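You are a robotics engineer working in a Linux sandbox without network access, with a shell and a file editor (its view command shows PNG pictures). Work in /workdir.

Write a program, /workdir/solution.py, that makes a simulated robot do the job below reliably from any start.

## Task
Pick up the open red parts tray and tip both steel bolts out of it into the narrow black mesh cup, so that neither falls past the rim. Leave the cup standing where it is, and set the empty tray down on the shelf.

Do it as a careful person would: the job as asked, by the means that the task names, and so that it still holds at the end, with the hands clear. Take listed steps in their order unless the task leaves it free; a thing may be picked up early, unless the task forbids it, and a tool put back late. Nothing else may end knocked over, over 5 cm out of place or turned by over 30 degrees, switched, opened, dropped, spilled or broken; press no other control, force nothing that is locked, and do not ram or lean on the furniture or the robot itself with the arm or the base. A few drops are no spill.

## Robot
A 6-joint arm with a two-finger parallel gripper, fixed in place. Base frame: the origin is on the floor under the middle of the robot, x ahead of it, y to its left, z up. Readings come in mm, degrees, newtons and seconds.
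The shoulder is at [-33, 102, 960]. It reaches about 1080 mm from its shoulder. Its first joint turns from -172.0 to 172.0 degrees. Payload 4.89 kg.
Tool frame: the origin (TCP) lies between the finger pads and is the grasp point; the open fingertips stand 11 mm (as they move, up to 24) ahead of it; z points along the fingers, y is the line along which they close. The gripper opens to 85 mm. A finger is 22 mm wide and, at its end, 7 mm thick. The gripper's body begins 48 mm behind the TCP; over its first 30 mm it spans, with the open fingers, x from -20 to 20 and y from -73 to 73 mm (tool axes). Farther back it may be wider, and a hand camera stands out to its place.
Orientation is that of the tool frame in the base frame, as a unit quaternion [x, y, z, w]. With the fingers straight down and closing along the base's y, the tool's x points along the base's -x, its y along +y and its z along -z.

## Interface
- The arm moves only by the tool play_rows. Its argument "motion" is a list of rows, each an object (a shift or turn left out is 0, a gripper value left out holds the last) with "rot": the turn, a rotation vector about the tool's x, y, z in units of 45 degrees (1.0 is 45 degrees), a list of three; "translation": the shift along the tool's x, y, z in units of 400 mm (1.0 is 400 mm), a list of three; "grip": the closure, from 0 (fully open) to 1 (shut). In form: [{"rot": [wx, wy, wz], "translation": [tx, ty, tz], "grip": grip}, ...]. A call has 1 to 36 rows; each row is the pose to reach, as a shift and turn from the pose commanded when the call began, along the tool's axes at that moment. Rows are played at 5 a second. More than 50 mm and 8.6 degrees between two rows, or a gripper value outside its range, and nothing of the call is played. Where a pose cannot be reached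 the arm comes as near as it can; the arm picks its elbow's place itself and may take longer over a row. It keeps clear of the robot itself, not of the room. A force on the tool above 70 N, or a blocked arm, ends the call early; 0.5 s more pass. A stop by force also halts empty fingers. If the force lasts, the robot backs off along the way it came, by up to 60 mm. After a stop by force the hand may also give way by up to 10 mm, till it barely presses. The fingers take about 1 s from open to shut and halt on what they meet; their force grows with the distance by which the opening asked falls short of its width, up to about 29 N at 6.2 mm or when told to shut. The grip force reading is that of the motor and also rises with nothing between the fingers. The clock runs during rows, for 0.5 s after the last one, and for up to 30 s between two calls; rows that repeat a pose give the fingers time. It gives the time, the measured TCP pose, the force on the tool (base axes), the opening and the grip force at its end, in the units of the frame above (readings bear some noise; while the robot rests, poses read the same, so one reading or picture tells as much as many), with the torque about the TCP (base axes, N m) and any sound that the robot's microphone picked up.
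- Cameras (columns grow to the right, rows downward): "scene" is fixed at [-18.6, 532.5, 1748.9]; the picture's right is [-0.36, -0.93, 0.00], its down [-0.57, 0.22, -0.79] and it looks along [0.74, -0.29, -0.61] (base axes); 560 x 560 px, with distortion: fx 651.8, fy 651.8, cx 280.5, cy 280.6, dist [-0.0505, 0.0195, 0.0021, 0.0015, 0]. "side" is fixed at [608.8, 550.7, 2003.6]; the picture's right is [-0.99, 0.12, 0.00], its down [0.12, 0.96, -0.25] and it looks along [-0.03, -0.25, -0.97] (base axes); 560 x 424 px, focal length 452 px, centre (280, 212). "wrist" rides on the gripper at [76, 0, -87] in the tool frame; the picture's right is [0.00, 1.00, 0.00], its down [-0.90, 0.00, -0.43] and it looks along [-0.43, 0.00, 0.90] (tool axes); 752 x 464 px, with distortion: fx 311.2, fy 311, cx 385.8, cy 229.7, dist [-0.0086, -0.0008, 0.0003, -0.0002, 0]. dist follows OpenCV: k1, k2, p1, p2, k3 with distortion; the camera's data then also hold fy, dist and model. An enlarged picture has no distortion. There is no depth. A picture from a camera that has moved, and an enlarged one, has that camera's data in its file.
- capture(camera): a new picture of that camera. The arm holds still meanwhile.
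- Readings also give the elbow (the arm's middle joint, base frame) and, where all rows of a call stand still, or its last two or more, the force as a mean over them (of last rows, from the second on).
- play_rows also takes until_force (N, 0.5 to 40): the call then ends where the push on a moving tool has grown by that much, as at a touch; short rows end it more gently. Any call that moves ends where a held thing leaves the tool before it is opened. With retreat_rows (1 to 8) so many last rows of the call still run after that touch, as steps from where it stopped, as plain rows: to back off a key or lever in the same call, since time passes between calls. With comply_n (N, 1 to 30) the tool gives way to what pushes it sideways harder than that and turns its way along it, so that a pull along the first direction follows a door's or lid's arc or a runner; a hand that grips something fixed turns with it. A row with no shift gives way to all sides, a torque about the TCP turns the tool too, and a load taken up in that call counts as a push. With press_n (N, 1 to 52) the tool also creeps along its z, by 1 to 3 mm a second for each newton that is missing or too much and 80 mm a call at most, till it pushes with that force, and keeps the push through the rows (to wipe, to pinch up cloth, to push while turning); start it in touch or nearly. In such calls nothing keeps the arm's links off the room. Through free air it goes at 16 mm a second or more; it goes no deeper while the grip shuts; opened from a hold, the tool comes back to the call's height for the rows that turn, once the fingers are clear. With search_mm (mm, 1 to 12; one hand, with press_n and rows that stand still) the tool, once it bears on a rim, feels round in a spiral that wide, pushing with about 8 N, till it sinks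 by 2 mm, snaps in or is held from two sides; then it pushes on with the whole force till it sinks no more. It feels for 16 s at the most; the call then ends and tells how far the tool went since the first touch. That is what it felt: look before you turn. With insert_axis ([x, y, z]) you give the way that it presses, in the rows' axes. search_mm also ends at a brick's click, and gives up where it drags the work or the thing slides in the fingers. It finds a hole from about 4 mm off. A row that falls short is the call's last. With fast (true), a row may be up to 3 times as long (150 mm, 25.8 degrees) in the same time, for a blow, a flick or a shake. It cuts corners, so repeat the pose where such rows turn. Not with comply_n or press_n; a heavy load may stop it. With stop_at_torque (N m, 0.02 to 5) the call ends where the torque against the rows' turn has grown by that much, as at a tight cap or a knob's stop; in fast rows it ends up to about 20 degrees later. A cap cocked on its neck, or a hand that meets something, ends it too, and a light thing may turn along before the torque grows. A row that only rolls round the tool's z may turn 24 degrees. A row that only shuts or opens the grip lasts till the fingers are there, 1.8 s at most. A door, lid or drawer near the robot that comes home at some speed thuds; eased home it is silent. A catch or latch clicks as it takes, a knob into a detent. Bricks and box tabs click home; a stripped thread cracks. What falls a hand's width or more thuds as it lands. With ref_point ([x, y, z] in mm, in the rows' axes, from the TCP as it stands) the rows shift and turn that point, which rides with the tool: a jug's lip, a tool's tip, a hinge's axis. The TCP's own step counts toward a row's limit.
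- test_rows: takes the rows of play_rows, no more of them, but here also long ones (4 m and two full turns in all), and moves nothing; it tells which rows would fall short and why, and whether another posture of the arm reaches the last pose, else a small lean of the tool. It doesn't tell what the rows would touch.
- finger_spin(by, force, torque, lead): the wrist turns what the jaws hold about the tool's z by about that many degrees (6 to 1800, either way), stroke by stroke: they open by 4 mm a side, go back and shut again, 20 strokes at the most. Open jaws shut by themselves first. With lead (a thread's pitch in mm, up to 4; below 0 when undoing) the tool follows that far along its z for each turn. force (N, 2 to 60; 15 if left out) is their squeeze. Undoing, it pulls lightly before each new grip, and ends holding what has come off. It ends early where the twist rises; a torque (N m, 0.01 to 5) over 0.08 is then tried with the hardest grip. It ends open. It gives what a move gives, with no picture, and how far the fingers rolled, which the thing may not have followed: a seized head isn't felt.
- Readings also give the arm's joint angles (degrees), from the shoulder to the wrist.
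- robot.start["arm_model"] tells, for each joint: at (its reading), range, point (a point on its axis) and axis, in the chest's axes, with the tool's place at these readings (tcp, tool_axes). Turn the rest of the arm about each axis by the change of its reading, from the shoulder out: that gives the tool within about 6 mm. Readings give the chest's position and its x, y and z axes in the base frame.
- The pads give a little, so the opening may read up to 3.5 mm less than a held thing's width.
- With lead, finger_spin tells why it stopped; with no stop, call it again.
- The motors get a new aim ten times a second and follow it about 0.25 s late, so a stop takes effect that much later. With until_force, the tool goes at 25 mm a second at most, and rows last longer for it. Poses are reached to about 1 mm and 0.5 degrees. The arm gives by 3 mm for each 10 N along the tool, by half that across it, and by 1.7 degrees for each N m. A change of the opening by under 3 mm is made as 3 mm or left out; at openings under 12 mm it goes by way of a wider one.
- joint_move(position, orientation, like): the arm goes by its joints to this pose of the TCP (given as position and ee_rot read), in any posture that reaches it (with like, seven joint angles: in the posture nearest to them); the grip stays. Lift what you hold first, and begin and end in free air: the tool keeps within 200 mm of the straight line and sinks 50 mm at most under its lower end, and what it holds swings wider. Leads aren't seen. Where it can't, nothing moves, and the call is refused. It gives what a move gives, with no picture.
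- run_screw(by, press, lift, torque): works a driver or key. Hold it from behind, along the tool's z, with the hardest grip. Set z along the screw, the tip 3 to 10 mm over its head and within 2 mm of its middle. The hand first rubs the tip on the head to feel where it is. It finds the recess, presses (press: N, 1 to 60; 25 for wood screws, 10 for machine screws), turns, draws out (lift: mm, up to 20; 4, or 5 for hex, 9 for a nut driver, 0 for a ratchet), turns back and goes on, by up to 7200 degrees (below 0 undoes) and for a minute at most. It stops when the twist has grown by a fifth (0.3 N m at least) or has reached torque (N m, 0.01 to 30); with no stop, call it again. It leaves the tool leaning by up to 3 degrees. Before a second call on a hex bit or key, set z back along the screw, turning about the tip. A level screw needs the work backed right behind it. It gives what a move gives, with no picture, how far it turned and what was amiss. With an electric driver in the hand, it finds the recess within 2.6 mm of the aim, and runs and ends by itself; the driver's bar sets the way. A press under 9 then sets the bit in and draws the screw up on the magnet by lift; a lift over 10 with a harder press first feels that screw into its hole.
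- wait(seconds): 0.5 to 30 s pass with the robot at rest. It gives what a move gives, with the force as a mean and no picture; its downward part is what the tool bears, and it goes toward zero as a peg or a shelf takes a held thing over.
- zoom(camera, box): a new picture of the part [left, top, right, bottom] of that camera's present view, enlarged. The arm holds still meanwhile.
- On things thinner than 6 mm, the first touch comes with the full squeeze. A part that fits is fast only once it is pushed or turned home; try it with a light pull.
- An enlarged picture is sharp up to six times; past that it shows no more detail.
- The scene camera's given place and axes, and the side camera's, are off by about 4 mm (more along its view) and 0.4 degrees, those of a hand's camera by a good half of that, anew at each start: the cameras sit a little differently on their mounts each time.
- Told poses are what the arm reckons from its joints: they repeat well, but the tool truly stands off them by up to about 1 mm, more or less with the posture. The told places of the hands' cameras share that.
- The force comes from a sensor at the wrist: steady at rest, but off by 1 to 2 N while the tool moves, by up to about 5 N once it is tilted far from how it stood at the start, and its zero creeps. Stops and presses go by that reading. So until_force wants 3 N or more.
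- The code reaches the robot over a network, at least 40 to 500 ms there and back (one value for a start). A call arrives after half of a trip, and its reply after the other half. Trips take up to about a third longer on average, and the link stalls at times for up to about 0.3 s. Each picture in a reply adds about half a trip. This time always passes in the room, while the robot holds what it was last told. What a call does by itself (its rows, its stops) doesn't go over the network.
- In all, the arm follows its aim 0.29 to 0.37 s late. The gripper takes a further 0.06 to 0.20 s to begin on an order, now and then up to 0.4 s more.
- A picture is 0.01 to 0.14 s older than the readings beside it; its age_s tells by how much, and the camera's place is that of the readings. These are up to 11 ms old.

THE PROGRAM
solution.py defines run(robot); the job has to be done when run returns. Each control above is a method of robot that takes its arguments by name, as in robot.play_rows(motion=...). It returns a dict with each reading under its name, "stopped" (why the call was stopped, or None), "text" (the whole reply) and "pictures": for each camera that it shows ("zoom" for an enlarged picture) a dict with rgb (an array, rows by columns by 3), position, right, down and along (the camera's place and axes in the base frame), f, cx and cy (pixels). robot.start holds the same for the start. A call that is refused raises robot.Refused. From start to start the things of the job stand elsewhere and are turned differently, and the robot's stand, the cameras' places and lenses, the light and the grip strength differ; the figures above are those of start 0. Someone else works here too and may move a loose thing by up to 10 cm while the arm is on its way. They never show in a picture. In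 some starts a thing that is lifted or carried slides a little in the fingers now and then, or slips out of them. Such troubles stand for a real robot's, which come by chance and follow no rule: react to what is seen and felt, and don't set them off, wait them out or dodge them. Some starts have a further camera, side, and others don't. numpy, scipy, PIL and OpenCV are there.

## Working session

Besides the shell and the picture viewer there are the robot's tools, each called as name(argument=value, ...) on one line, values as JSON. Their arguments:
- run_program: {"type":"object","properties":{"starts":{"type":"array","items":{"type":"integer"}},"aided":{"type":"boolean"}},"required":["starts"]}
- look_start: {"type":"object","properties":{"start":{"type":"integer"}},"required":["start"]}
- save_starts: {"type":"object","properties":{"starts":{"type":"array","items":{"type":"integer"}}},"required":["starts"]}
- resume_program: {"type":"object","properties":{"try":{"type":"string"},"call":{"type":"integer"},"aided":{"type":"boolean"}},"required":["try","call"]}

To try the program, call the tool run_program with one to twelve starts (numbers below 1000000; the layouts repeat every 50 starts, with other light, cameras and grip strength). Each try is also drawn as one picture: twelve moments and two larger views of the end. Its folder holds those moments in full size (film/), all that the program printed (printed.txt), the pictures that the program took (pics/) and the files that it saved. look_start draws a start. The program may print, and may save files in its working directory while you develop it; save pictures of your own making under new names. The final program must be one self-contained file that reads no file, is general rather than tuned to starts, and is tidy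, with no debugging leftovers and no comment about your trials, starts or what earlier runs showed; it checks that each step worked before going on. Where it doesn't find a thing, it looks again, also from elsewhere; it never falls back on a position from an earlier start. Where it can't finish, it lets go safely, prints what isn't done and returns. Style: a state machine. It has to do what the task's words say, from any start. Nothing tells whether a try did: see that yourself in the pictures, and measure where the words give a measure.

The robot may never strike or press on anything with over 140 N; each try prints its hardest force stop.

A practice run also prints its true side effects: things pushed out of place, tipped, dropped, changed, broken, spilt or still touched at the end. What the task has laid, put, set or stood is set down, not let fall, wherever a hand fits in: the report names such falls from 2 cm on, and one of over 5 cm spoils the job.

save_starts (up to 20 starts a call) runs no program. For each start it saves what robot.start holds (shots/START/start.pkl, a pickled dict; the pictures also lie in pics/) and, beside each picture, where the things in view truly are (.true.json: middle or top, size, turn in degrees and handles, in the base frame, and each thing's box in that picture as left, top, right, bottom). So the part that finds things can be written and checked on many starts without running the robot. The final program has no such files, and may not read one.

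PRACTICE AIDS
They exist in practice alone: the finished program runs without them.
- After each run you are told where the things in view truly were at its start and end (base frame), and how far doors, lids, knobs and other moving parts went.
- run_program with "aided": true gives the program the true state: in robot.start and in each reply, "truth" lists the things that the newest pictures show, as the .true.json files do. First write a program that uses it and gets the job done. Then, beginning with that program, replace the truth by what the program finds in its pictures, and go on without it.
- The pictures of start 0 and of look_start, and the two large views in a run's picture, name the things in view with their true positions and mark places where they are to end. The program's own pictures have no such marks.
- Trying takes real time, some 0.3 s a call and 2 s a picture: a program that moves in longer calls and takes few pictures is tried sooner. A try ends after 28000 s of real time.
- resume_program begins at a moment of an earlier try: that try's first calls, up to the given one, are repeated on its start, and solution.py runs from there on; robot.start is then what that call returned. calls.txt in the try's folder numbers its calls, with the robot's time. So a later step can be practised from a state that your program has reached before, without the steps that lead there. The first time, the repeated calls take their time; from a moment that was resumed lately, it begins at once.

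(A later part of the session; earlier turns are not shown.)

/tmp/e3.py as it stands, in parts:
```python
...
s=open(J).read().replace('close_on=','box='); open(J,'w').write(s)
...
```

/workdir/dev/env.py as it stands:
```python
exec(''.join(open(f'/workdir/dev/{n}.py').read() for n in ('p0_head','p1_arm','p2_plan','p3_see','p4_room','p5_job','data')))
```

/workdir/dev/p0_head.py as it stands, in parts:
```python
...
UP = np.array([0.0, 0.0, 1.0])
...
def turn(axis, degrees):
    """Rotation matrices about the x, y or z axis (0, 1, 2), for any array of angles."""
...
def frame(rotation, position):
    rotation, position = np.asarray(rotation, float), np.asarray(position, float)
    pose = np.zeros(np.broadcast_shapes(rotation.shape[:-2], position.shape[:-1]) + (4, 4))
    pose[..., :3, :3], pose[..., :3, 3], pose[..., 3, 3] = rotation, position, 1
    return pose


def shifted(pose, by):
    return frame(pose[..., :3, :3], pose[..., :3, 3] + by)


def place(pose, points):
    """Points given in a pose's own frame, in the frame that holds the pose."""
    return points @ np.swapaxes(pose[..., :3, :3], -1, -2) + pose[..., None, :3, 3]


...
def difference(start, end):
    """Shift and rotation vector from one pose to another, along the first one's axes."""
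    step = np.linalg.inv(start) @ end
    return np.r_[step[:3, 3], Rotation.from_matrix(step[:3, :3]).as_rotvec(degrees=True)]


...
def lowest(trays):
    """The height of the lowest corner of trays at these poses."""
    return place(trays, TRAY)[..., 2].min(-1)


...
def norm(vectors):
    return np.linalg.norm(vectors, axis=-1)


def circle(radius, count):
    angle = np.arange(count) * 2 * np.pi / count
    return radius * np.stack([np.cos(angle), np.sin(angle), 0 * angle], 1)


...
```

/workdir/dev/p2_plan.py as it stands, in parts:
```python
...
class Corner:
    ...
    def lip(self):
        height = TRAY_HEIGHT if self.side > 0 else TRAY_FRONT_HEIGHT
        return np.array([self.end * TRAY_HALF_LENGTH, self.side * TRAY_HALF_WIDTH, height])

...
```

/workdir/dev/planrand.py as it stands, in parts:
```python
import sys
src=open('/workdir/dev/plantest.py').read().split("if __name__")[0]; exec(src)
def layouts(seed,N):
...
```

View /tmp/t.png

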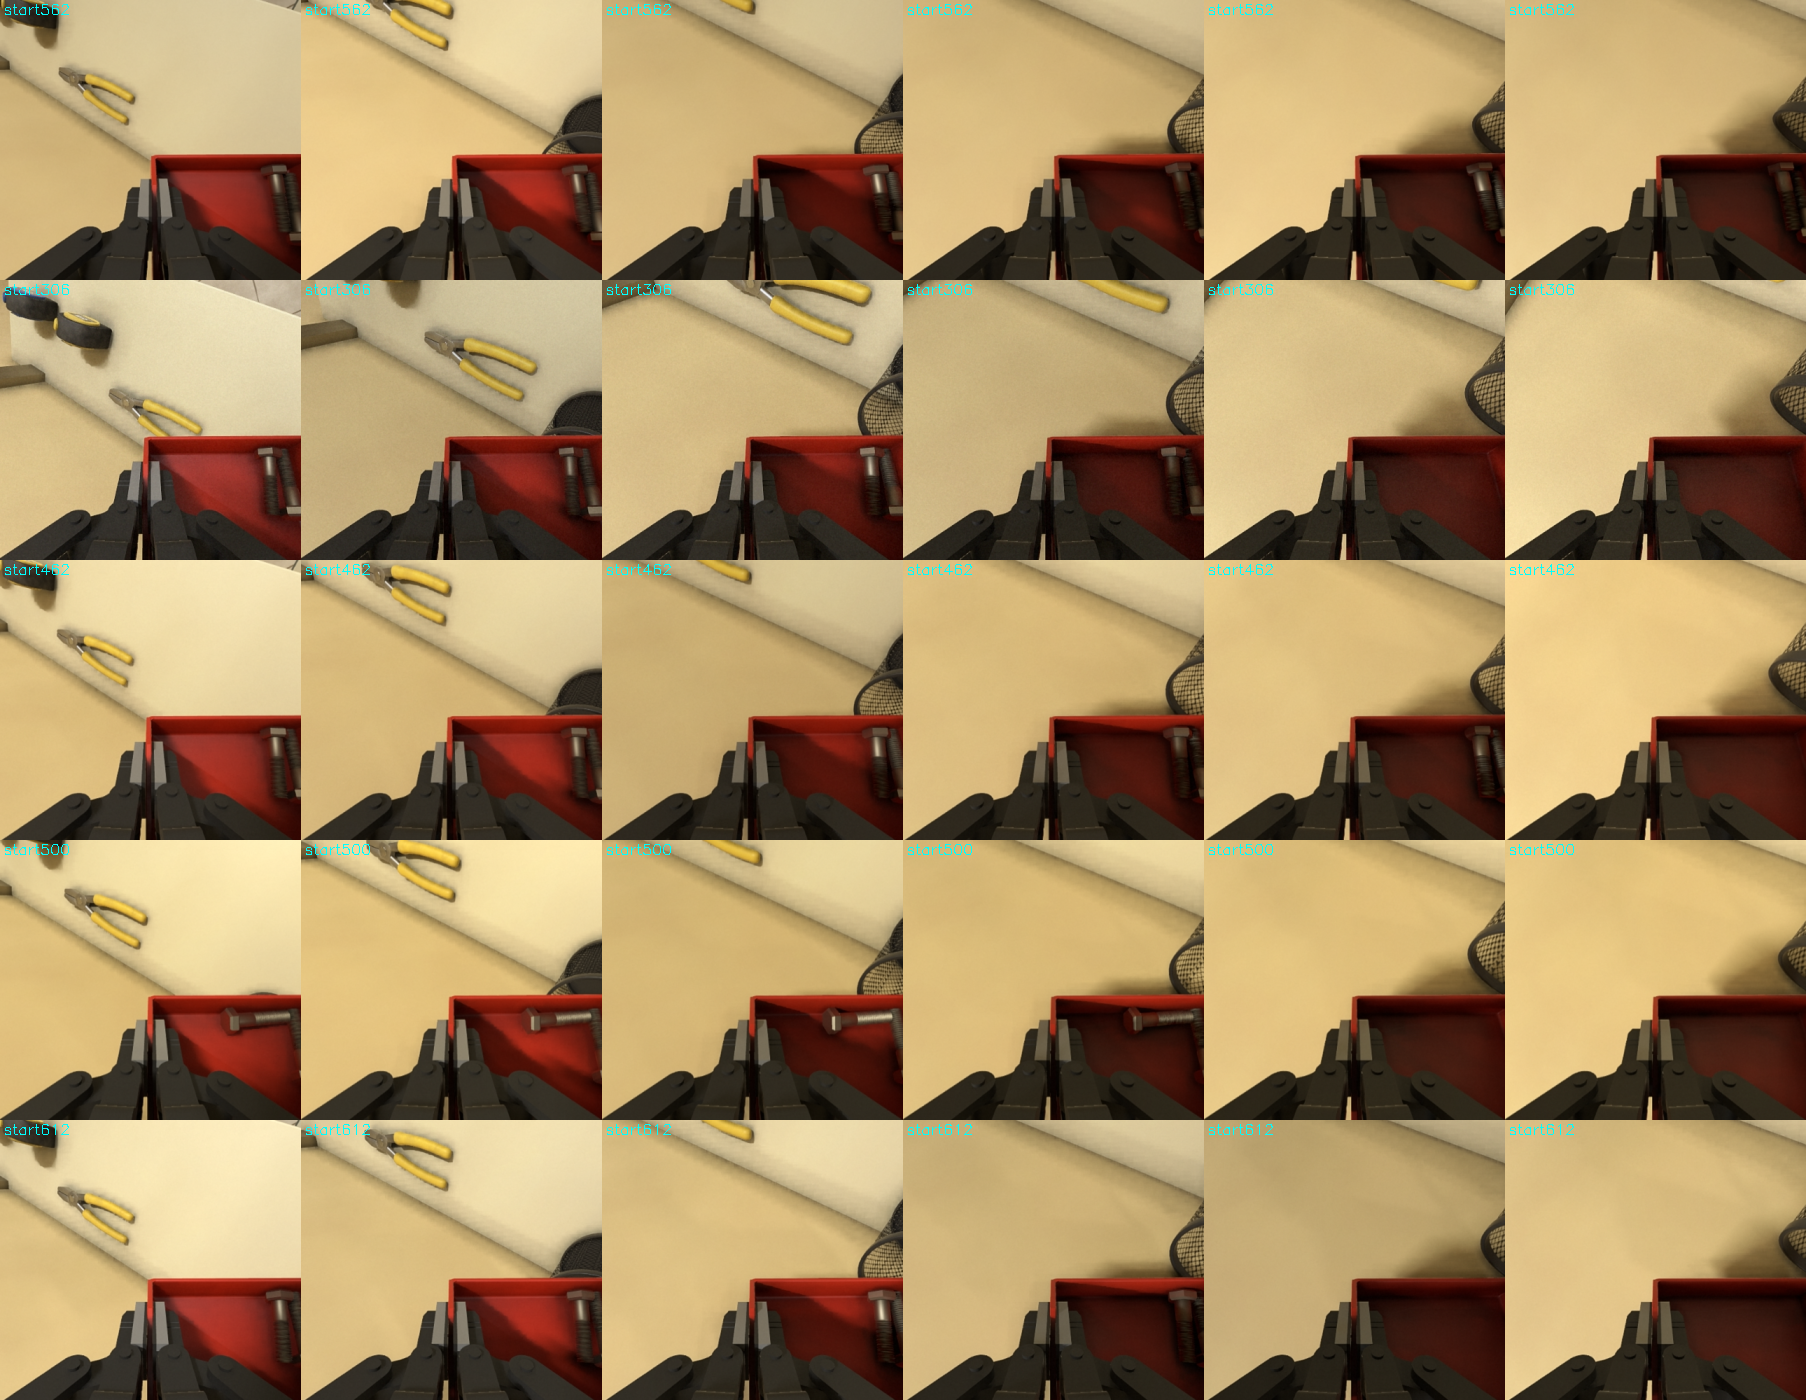

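```bash
cd /workdir; cat > dev/poursim.py <<'E'
"""My own rough model of tray, bolts and cup, for comparing pour strategies."""
exec(''.join(open(f'/workdir/dev/{n}.py').read() for n in ('p0_head',)))
import mujoco, sys
from multiprocessing import Pool
def verts(v): return ' '.join(f'{x/1000:.5f}' for x in np.ravel(v))
def model(mu,cup,draft=True):
    L,W,H,F,K,T=57.5,42.4,52.4,29.5,-14.7,2.5; l,w=(55,41) if draft else (L,W)
    M={}
    M['floor']=[(x*l,y*w,z) for x in(-1,1) for y in(-1,1) for z in(-4,2.5)]
    lf=l+(L-l)*F/H
    for s,n in((1,'e1'),(-1,'e2')):
        M[n]=[(s*(x-d),y,z) for d in(-3,T) for x,y,z in((l,w,0),(l,-w,0),(L,W,H),(L,K,H),(lf,-W,F))]
    M['back']=[(s*x,y-d,z) for s in(-1,1) for d in(-3,T) for x,y,z in((l,w,0),(L,W,H))]
    M['front']=[(s*x,-y+d,z) for s in(-1,1) for d in(-3,T) for x,y,z in((l,w,0),(lf,W,F))]
    tray=''.join(f'<geom type="mesh" mesh="{k}" mass="200"/>' for k in M)
    M['hex']=[p+[0,0,z] for p in circle(9.4,6) for z in(-3.3,3.3)]
    bolts=''.join(f'<body><freejoint/><geom type="mesh" mesh="hex" density="7800" pos="0 0 {(n/2-3.3)/1000}"/><geom type="cylinder" density="7800" size="0.005 {(n-6.6)/2000}" pos="0 0 -0.0033"/></body>' for n in(51,47))
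    ring=''.join(f'<geom type="box" size="0.002 0.0085 0.049" pos="{.038*np.cos(a)} {.038*np.sin(a)} 0.049" euler="0 0 {np.degrees(a)}" mass="0.004" contype="2" conaffinity="2"/>' for a in np.arange(16)*np.pi/8)
    c=f'<geom type="plane" size="1 1 1" contype="2" conaffinity="2"/>{ring}' if cup else ''
    bolts=bolts.replace('density','contype="3" conaffinity="3" density')
    return mujoco.MjModel.from_xml_string(f'''<mujoco><option timestep="0.002" cone="elliptic" impratio="10" integrator="implicitfast"/><default><geom friction="{mu} 0.005 0.0001" solref="0.005 1"/></default>
<asset>{''.join(f'<mesh name="{k}" vertex="{verts(v)}"/>' for k,v in M.items())}</asset><worldbody><body gravcomp="1"><freejoint/>{tray}</body>{bolts}{c}</worldbody></mujoco>''')
def quat(Rm): q=Rotation.from_matrix(Rm).as_quat(); return np.r_[q[3],q[:3]]
class Sim:
    def __init__(s,seed,cup=True,side=-1,mu=None):
        r=s.r=np.random.default_rng(seed); s.mu=mu or r.uniform(.3,.6); s.m=model(s.mu,cup); s.d=mujoco.MjData(s.m); s.side=side; s.cup=cup
        s.lip=np.array([57.5,side*42.4,52.4 if side>0 else 29.5]); s.T=frame(np.eye(3),[-60,0,160])
        for k in range(2):
            p=[r.uniform(-25,25),r.uniform(-12,12),14+20*k]; s.d.qpos[7+7*k:14+7*k]=np.r_[place(s.T,np.array([p]))[0]/1000,quat(turn(2,r.uniform(0,360))@turn(1,90)@turn(2,r.uniform(0,60)))]
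        s.exit=[None,None]; s.tilt=0; s.go(s.T,.8)
    def at(s,tilt,slant,ahead,lat,gap=5):
        Rm=turn(1,tilt)@turn(2,-s.side*slant); T=frame(Rm,np.array([ahead,lat,0])-Rm@s.lip)
        return shifted(T,(98+np.interp(tilt,[55,80],[14,gap])-lowest(T))*UP)
    def go(s,T,sec,tilt=None):
        n=max(int(sec/.02),1); D=difference(s.T,T); d=s.d; t0=s.tilt; s.tilt=s.tilt if tilt is None else tilt
        u=np.linspace(0,1,n+1); R=Rotation.from_matrix(s.T[:3,:3])*Rotation.from_rotvec(u[:,None]*D[3:],degrees=True); Q=np.roll(R.as_quat(),1,1); P=(s.T[:3,3]+u[:,None]*(T-s.T)[:3,3])/1000
        v=np.r_[(P[1]-P[0])/.02,np.radians(D[3:])/n/.02]
        for k in range(n):
            d.qpos[:3]=P[k]; d.qpos[3:7]=Q[k]; d.qvel[:6]=v; b0=s.bolts(); mujoco.mj_step(s.m,d,10); b=s.bolts()
            for j in range(2):
                if s.exit[j] is None and b[j,2]<98:
                    f=(b0[j,2]-98)/(b0[j,2]-b[j,2]); s.exit[j]=np.r_[(b0[j]+f*(b[j]-b0[j]))[:2],t0+(s.tilt-t0)*u[k]]
            if all(e is not None for e in s.exit) and not s.cup: break
        s.T=T
    def bolts(s): return s.d.xipos[2:4]*1000
    def local(s): return place(np.linalg.inv(s.T),s.d.qpos[[7,8,9,14,15,16]].reshape(2,3)*1000)
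    def lateral(s): return s.d.qpos[[8,15]]*1000-place(s.T,s.lip[None])[0,1]
    @property
    def done(s): return all(e is not None for e in s.exit)
    def inside(s): b=s.bolts(); return (norm(b[:,:2])<36)&(b[:,2]<90)
def trial(a):
    seed,o=a; s=Sim(seed,o.get('cup',True),o.get('side',-1)); sl=o.get('slant',50); ah=o.get('ahead',-15); lat=o.get('lat',0); rate=o.get('rate',11)
    g=o.get('gather',sl); T=s.T.copy(); s.T0=T
    for t in np.linspace(0,55,12)[1:]: s.go(shifted(s.at(t,g,ah,lat),40*UP*(1-t/55)) ,.4 if t>5 else 1.5,t)
    s.go(s.T,.4); L=s.lateral(); tilts=o.get('tilts',(55,68,80,92,105,113,121,129))
    for t0,t1 in zip(tilts,tilts[1:]):
        if s.done: break
        here=np.array([e is None for e in s.exit])
        if o.get('adapt'): lat1=o.get('lat',0)-np.clip(o['adapt']*s.lateral()[here].mean(),-20,20)
        else: lat1=lat
        if t0==80: L=s.lateral()
        sl_=o['slantf'](s,t1) if 'slantf' in o else sl
        ts=np.linspace(t0,t1,4)
        for k,t in enumerate(ts[1:]):
            s.go(s.at(t,g+(sl_-g)*(k+1)/3,ah-(np.interp(t,[90,130],[0,5]) if ah<-10 else 0),lat+(lat1-lat)*(k+1)/3),(t1-t0)/3/rate,t)
        lat=lat1; g=sl_; s.go(s.T,.6)
    s.go(s.T,.6)
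    ex=np.array([e if e is not None else [np.nan]*3 for e in s.exit])
    return np.r_[s.inside().all(),s.mu,L,ex.ravel()]
def batch(o,n=200,s0=0):
    with Pool(2) as p: return np.array(p.map(trial,[(s0+k,o) for k in range(n)]))
def report(o,n=200):
    X=batch(o,n); e=X[:,4:].reshape(-1,3); q=lambda v:np.nanpercentile(v,[2,16,50,84,98]).round().astype(int)
    print({k:v for k,v in o.items() if k!='slantf'},f'ok {X[:,0].mean():.3f} stuck {np.isnan(e[:,0]).sum()} fwd',q(e[:,0]),'lat',q(e[:,1]),'tilt',q(e[:,2]),flush=True); return X
E
cat > /tmp/s1.py <<'E'
import sys; sys.path.insert(0,'/workdir/dev')
from poursim import *
import time; t=time.time()
X=report(dict(cup=False,ahead=0),100); print(time.time()-t)
np.set_printoptions(suppress=True,precision=1,linewidth=200); print(X[:20])
X=report(dict(ahead=-15),100); print(time.time()-t)
E
OMP_NUM_THREADS=1 python3 /tmp/s1.py
```

```text
{'cup': False, 'ahead': 0} ok 0.050 stuck 0 fwd [ 8 16 23 29 39] lat [-35 -23 -12  -4   1] tilt [ 87  92 102 113 121]
17.926848888397217
[[  0.    0.5 -31.    9.1  25.1 -21.8 105.   23.7  -1.2 121. ]
 [  0.    0.5 -17.  -14.3  24.1 -21.1 109.4  14.7 -17.3  92. ]
 [  0.    0.4 -16.8 -15.3  22.5 -22.6  92.   21.6 -11.3 117.4]
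 [  0.    0.3 -17.3 -15.4  19.9 -27.5  91.6  19.9 -14.8 113. ]
 [  0.    0.6 -17.1 -14.5  21.8 -13.7 121.   28.2 -19.1 103.4]
 [  0.    0.5   9.7 -23.2  24.9  -4.8 110.3  20.8  -8.3 105. ]
 [  0.    0.5 -29.   -3.4  21.4 -25.9 113.   10.1  -9.2  90.2]
 [  0.    0.5  10.9 -21.8  28.2  -6.6  99.8  19.8 -13.5 120.8]
 [  0.    0.4  10.1 -17.   28.4  -2.6 113.   23.9 -12.7  92. ]
 [  0.    0.6 -22.1  -0.3  40.9 -29.8  99.1  34.6 -10.3  99.1]
 [  0.    0.6  -7.7   0.2  31.7  -0.9 101.6  10.3 -14.2 101.6]
 [  0.    0.3 -20.3  -8.2  24.9 -34.7  92.   17.3 -27.4  92. ]
 [  0.    0.4  -2.5 -27.9  29.4 -14.2  92.   12.8 -22.3  87.1]
 [  0.    0.6  16.4 -14.2  32.6  -4.2 101.6  20.1 -11.1 121. ]
 [  0.    0.5   3.7   4.   35.   -4.3 110.3  10.8  -8.2 109.4]
 [  0.    0.5 -17.2  -1.1  23.3 -22.2 105.   24.8  -0.5 105. ]
 [  0.    0.5   4.6  -6.2  25.2  -3.6 105.   26.9  -2.2 105. ]
 [  0.    0.6  -8.5 -14.8  14.4 -20.7  91.8  18.4  -7.8 112.3]
 [  0.    0.4 -16.9  -6.3  19.9 -11.1 113.   10.7  -8.7  92. ]
 [  0.    0.4 -17.1 -21.   21.5  -9.6 119.   15.2  -7.6  79.8]]
{'ahead': -15} ok 0.900 stuck 4 fwd [-7  0  7 15 29] lat [-39 -21 -10  -3   2] tilt [ 89  92 103 113 121]
38.088072538375854
```

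```bash
cd /workdir; cat > /tmp/s1.py <<'E'
import sys; sys.path.insert(0,'/workdir/dev')
from poursim import *
for sl in (40,45,50,55,60,65,70,78):
    X=report(dict(cup=False,ahead=0,slant=sl),150); L=X[:,2:4].ravel(); e=X[:,4:].reshape(-1,3); print('   lateral at 80:',np.percentile(L,[2,16,50,84,98]).round(),'fit',np.polyfit(np.repeat(X[:,2:4].mean(1),2)[~np.isnan(e[:,1])],e[~np.isnan(e[:,1]),1],1).round(2), 'sd',np.nanstd(e[:,:2],0).round(1))
for sl in (35,45,55):
    X=report(dict(cup=False,ahead=0,slant=sl,side=1),150); L=X[:,2:4].ravel(); e=X[:,4:].reshape(-1,3); print('   lateral at 80:',np.percentile(L,[2,16,50,84,98]).round(), 'sd',np.nanstd(e[:,:2],0).round(1))
E
OMP_NUM_THREADS=1 python3 /tmp/s1.py
```

```text
{'cup': False, 'ahead': 0, 'slant': 40} ok 0.020 stuck 0 fwd [12 19 25 33 40] lat [-28 -19  -7   2   9] tilt [ 87  92 105 113 121]
   lateral at 80: [-22. -12.  -1.  14.  24.] fit [ 0.64 -7.36] sd [7.1 9.7]
{'cup': False, 'ahead': 0, 'slant': 45} ok 0.007 stuck 0 fwd [11 18 24 31 40] lat [-30 -19  -9  -1   6] tilt [ 88  92 105 113 121]
   lateral at 80: [-35. -20.  -7.  11.  19.] fit [ 0.36 -7.81] sd [7.  9.4]
{'cup': False, 'ahead': 0, 'slant': 50} ok 0.040 stuck 0 fwd [ 8 16 23 29 38] lat [-35 -23 -12  -4   2] tilt [ 80  92 104 113 121]
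   lateral at 80: [-43. -23. -11.   5.  13.] fit [ 0.48 -7.93] sd [7.  9.5]
{'cup': False, 'ahead': 0, 'slant': 55} ok 0.040 stuck 0 fwd [10 16 23 29 37] lat [-40 -25 -15  -5   0] tilt [ 86  92 105 113 121]
   lateral at 80: [-49. -29. -15.  -0.  10.] fit [  0.36 -10.26] sd [ 6.6 10. ]
{'cup': False, 'ahead': 0, 'slant': 60} ok 0.020 stuck 0 fwd [10 15 21 28 37] lat [-51 -28 -19  -7  -2] tilt [ 80  92 104 113 120]
   lateral at 80: [-55. -37. -20.  -5.   6.] fit [  0.07 -17.61] sd [ 6.4 11.5]
{'cup': False, 'ahead': 0, 'slant': 65} ok 0.007 stuck 0 fwd [11 15 19 27 35] lat [-57 -34 -21  -9  -4] tilt [ 80  92 103 112 118]
   lateral at 80: [-63. -45. -24. -10.   2.] fit [ 0.59 -7.21] sd [ 6.2 13.3]
{'cup': False, 'ahead': 0, 'slant': 70} ok 0.020 stuck 0 fwd [10 14 18 27 33] lat [-67 -45 -26 -13  -5] tilt [ 80  92 104 112 113]
   lateral at 80: [-73. -52. -29. -15.  -0.] fit [  0.2 -22.2] sd [ 5.9 15.6]
{'cup': False, 'ahead': 0, 'slant': 78} ok 0.007 stuck 0 fwd [10 14 17 23 33] lat [-81 -61 -36 -21  -8] tilt [ 80  92 103 112 113]
   lateral at 80: [-81. -63. -42. -22.  -9.] fit [  0.58 -14.52] sd [ 5.6 19.4]
{'cup': False, 'ahead': 0, 'slant': 35, 'side': 1} ok 0.133 stuck 0 fwd [ 9 13 18 25 35] lat [-20 -14  -3   3  14] tilt [ 92  99 105 113 121]
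   lateral at 80: [-29. -18.  -4.   8.  18.] sd [6.8 8.6]
{'cup': False, 'ahead': 0, 'slant': 45, 'side': 1} ok 0.167 stuck 0 fwd [10 13 18 25 33] lat [-18  -5   1  10  17] tilt [ 92 100 111 120 126]
   lateral at 80: [-20. -10.   5.  19.  28.] sd [6.  8.3]
{'cup': False, 'ahead': 0, 'slant': 55, 'side': 1} ok 0.080 stuck 0 fwd [10 14 19 25 32] lat [-13  -2   4  16  25] tilt [ 92 100 112 120 121]
   lateral at 80: [-8.  0. 16. 31. 49.] sd [5.9 9.4]
```

```bash
cd /workdir; cat > /tmp/s1.py <<'E'
import sys; sys.path.insert(0,'/workdir/dev')
from poursim import *
for rate in (5,25,43):
    X=report(dict(cup=False,ahead=0,slant=45,rate=rate),100)
X=report(dict(cup=False,ahead=0,slant=45,rate=43,tilts=(55,68,80,129,130)),100)
X=report(dict(cup=False,ahead=0,slant=45,rate=20,tilts=(55,68,80,129,130)),100)
for ah in (-35,-28,-21,-14,-7,0):
    print(ah,[f"{batch(dict(ahead=ah,lat=lat,slant=45),100)[:,0].mean():.2f}" for lat in (0,9,18)],flush=True)
E
OMP_NUM_THREADS=1 timeout 570 python3 /tmp/s1.py
```

```text
{'cup': False, 'ahead': 0, 'slant': 45, 'rate': 5} ok 0.030 stuck 0 fwd [ 8 16 23 31 40] lat [-29 -20  -8  -1   7] tilt [ 86  92 103 111 121]
{'cup': False, 'ahead': 0, 'slant': 45, 'rate': 25} ok 0.050 stuck 0 fwd [10 18 24 32 43] lat [-35 -19  -9  -1   7] tilt [ 92  92 105 113 121]
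{'cup': False, 'ahead': 0, 'slant': 45, 'rate': 43} ok 0.070 stuck 0 fwd [10 17 24 32 41] lat [-33 -19  -9  -1   6] tilt [ 92  92 105 113 121]
{'cup': False, 'ahead': 0, 'slant': 45, 'rate': 43, 'tilts': (55, 68, 80, 129, 130)} ok 0.000 stuck 0 fwd [13 22 29 37 46] lat [-33 -19  -8   2   9] tilt [ 98 104 112 120 129]
{'cup': False, 'ahead': 0, 'slant': 45, 'rate': 20, 'tilts': (55, 68, 80, 129, 130)} ok 0.000 stuck 0 fwd [11 19 26 33 43] lat [-30 -20  -8   1   8] tilt [ 91  97 106 116 125]
-35 ['0.98', '0.99', '1.00']
-28 ['0.97', '1.00', '0.99']
-21 ['0.96', '0.99', '1.00']
-14 ['0.95', '0.99', '0.97']
-7 ['0.80', '0.89', '0.92']
0 ['0.58', '0.69', '0.53']
```

```bash
cd /workdir; cat > /tmp/s1.py <<'E'
import sys; sys.path.insert(0,'/workdir/dev')
from poursim import *
for sl in (15,20,25,30,35):
    X=report(dict(cup=False,ahead=0,slant=sl),150); e=X[:,4:].reshape(-1,3); print('   sd',np.nanstd(e[:,:2],0).round(1))
for o in (dict(slant=20,ahead=-26,lat=4),dict(slant=25,ahead=-26,lat=13.6),dict(slant=25,ahead=-26,lat=13.6,gather=45),dict(slant=30,ahead=-26,lat=22),dict(slant=45,ahead=-5.5,lat=9),dict(slant=52,ahead=-5.5,lat=13),dict(slant=60,ahead=-5.5,lat=19),dict(slant=45,ahead=-8.5,lat=9)):
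    report(o,200)
E
OMP_NUM_THREADS=1 timeout 570 python3 /tmp/s1.py
```

```text
{'cup': False, 'ahead': 0, 'slant': 15} ok 0.013 stuck 0 fwd [13 22 31 39 45] lat [-12  -3  10  28  52] tilt [ 91  92 105 113 118]
   sd [ 8.2 15.1]
{'cup': False, 'ahead': 0, 'slant': 20} ok 0.033 stuck 0 fwd [11 20 29 36 43] lat [-16  -5   5  17  32] tilt [ 90  92 105 113 118]
   sd [ 8.5 12.2]
{'cup': False, 'ahead': 0, 'slant': 25} ok 0.020 stuck 0 fwd [14 20 28 35 44] lat [-22 -11   2  12  22] tilt [ 90  92 105 113 120]
   sd [ 7.6 11.2]
{'cup': False, 'ahead': 0, 'slant': 30} ok 0.007 stuck 0 fwd [11 19 27 33 43] lat [-25 -14  -2   8  19] tilt [ 88  92 105 113 120]
   sd [ 7.5 10.6]
{'cup': False, 'ahead': 0, 'slant': 35} ok 0.033 stuck 0 fwd [11 21 27 33 43] lat [-24 -16  -4   4  14] tilt [ 90  92 105 113 121]
   sd [7.3 9.6]
{'slant': 20, 'ahead': -26, 'lat': 4} ok 0.930 stuck 1 fwd [-14  -7   1  10  26] lat [-13  -2   9  20  42] tilt [ 90  92 105 113 119]
{'slant': 25, 'ahead': -26, 'lat': 13.6} ok 0.930 stuck 1 fwd [-14  -7   0   7  21] lat [-6  3 14 24 39] tilt [ 89  92 105 113 120]
{'slant': 25, 'ahead': -26, 'lat': 13.6, 'gather': 45} ok 0.985 stuck 2 fwd [-15  -8  -1   6  15] lat [-8  4 13 22 28] tilt [ 89  92 105 113 120]
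{'slant': 30, 'ahead': -26, 'lat': 22} ok 0.915 stuck 8 fwd [-14  -8   0   8  21] lat [-5  8 18 28 30] tilt [ 89  92 105 113 121]
{'slant': 45, 'ahead': -5.5, 'lat': 9} ok 0.845 stuck 12 fwd [ 3  9 16 26 44] lat [-24 -10   0   7  13] tilt [ 80  92 104 113 121]
{'slant': 52, 'ahead': -5.5, 'lat': 13} ok 0.910 stuck 6 fwd [ 4 10 16 26 43] lat [-23 -10   0   8  14] tilt [ 80  92 104 113 121]
{'slant': 60, 'ahead': -5.5, 'lat': 19} ok 0.920 stuck 3 fwd [ 4  9 14 23 38] lat [-25  -7   1  11  16] tilt [ 86  92 104 113 120]
{'slant': 45, 'ahead': -8.5, 'lat': 9} ok 0.925 stuck 6 fwd [ 2  8 14 22 31] lat [-20  -9   0   7  12] tilt [ 87  92 105 113 121]
```

```bash
cd /workdir; cat > /tmp/s1.py <<'E'
import sys; sys.path.insert(0,'/workdir/dev')
from poursim import *
for side,g,sls in ((-1,45,(12,20,28,36,45,60,72)),(1,40,(12,20,28,40,55,68))):
  for sl in sls:
    X=report(dict(cup=False,ahead=0,slant=sl,gather=g,side=side),200); e=X[:,4:].reshape(-1,3); print('   mean',np.nanmean(e[:,:2],0).round(1),'sd',np.nanstd(e[:,:2],0).round(1),'r98',np.nanpercentile(norm(e[:,:2]-np.nanmean(e[:,:2],0)),98).round())
E
OMP_NUM_THREADS=1 timeout 575 python3 /tmp/s1.py
```

```text
{'cup': False, 'ahead': 0, 'slant': 12, 'gather': 45, 'side': -1} ok 0.020 stuck 0 fwd [15 22 31 38 46] lat [-13  -1  11  27  46] tilt [ 91  92 105 113 119]
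   mean [30.5 12.4] sd [ 7.9 14.5] r98 35.0
{'cup': False, 'ahead': 0, 'slant': 20, 'gather': 45, 'side': -1} ok 0.015 stuck 0 fwd [12 20 28 37 45] lat [-17  -5   3  15  32] tilt [ 91  92 105 113 121]
   mean [28.4  4.4] sd [ 7.8 11.3] r98 31.0
{'cup': False, 'ahead': 0, 'slant': 28, 'gather': 45, 'side': -1} ok 0.045 stuck 0 fwd [11 20 26 33 43] lat [-22 -11  -2   8  17] tilt [ 90  92 105 113 120]
   mean [26.8 -1.6] sd [7.4 9.5] r98 26.0
{'cup': False, 'ahead': 0, 'slant': 36, 'gather': 45, 'side': -1} ok 0.030 stuck 0 fwd [11 18 26 32 41] lat [-26 -16  -5   4  11] tilt [ 88  92 105 113 121]
   mean [25.4 -5.5] sd [7.1 9.5] r98 25.0
{'cup': False, 'ahead': 0, 'slant': 45, 'gather': 45, 'side': -1} ok 0.020 stuck 0 fwd [11 17 24 31 39] lat [-30 -20  -9  -1   6] tilt [ 88  92 105 113 121]
   mean [24.3 -9.9] sd [7.1 9.4] r98 27.0
{'cup': False, 'ahead': 0, 'slant': 60, 'gather': 45, 'side': -1} ok 0.040 stuck 0 fwd [11 16 21 28 37] lat [-43 -26 -17  -6   0] tilt [ 80  92 104 113 119]
   mean [ 22.  -16.9] sd [ 6.5 10.6] r98 27.0
{'cup': False, 'ahead': 0, 'slant': 72, 'gather': 45, 'side': -1} ok 0.025 stuck 0 fwd [10 15 19 27 36] lat [-60 -36 -22  -9  -4] tilt [ 80  92 103 113 119]
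   mean [ 20.  -23.6] sd [ 6.3 13.5] r98 36.0
{'cup': False, 'ahead': 0, 'slant': 12, 'gather': 40, 'side': 1} ok 0.095 stuck 0 fwd [10 13 17 22 33] lat [-49 -31 -16  -6  -1] tilt [ 92 100 105 113 121]
   mean [ 17.6 -18.4] sd [ 5.6 12.8] r98 32.0
{'cup': False, 'ahead': 0, 'slant': 20, 'gather': 40, 'side': 1} ok 0.075 stuck 0 fwd [11 13 17 24 33] lat [-39 -22  -9  -3   5] tilt [ 92 100 105 113 121]
   mean [ 18.5 -11.9] sd [ 5.7 10.6] r98 28.0
{'cup': False, 'ahead': 0, 'slant': 28, 'gather': 40, 'side': 1} ok 0.080 stuck 0 fwd [10 13 18 25 33] lat [-25 -18  -5   1   9] tilt [ 92 101 107 113 126]
   mean [19.2 -6.7] sd [6.  8.8] r98 23.0
{'cup': False, 'ahead': 0, 'slant': 40, 'gather': 40, 'side': 1} ok 0.105 stuck 0 fwd [10 13 18 26 33] lat [-17  -8  -1   7  15] tilt [ 92 100 110 119 121]
   mean [19.  -1.1] sd [6.4 8. ] r98 21.0
{'cup': False, 'ahead': 0, 'slant': 55, 'gather': 40, 'side': 1} ok 0.130 stuck 0 fwd [10 14 18 25 32] lat [-12  -2   4  16  21] tilt [ 92 103 113 120 121]
   mean [19.   5.7] sd [5.5 8.7] r98 21.0
{'cup': False, 'ahead': 0, 'slant': 68, 'gather': 40, 'side': 1} ok 0.075 stuck 0 fwd [10 13 18 24 32] lat [-5  2  8 22 38] tilt [ 92 102 113 117 121]
   mean [18.6 11.8] sd [ 5.4 11.1] r98 27.0
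```

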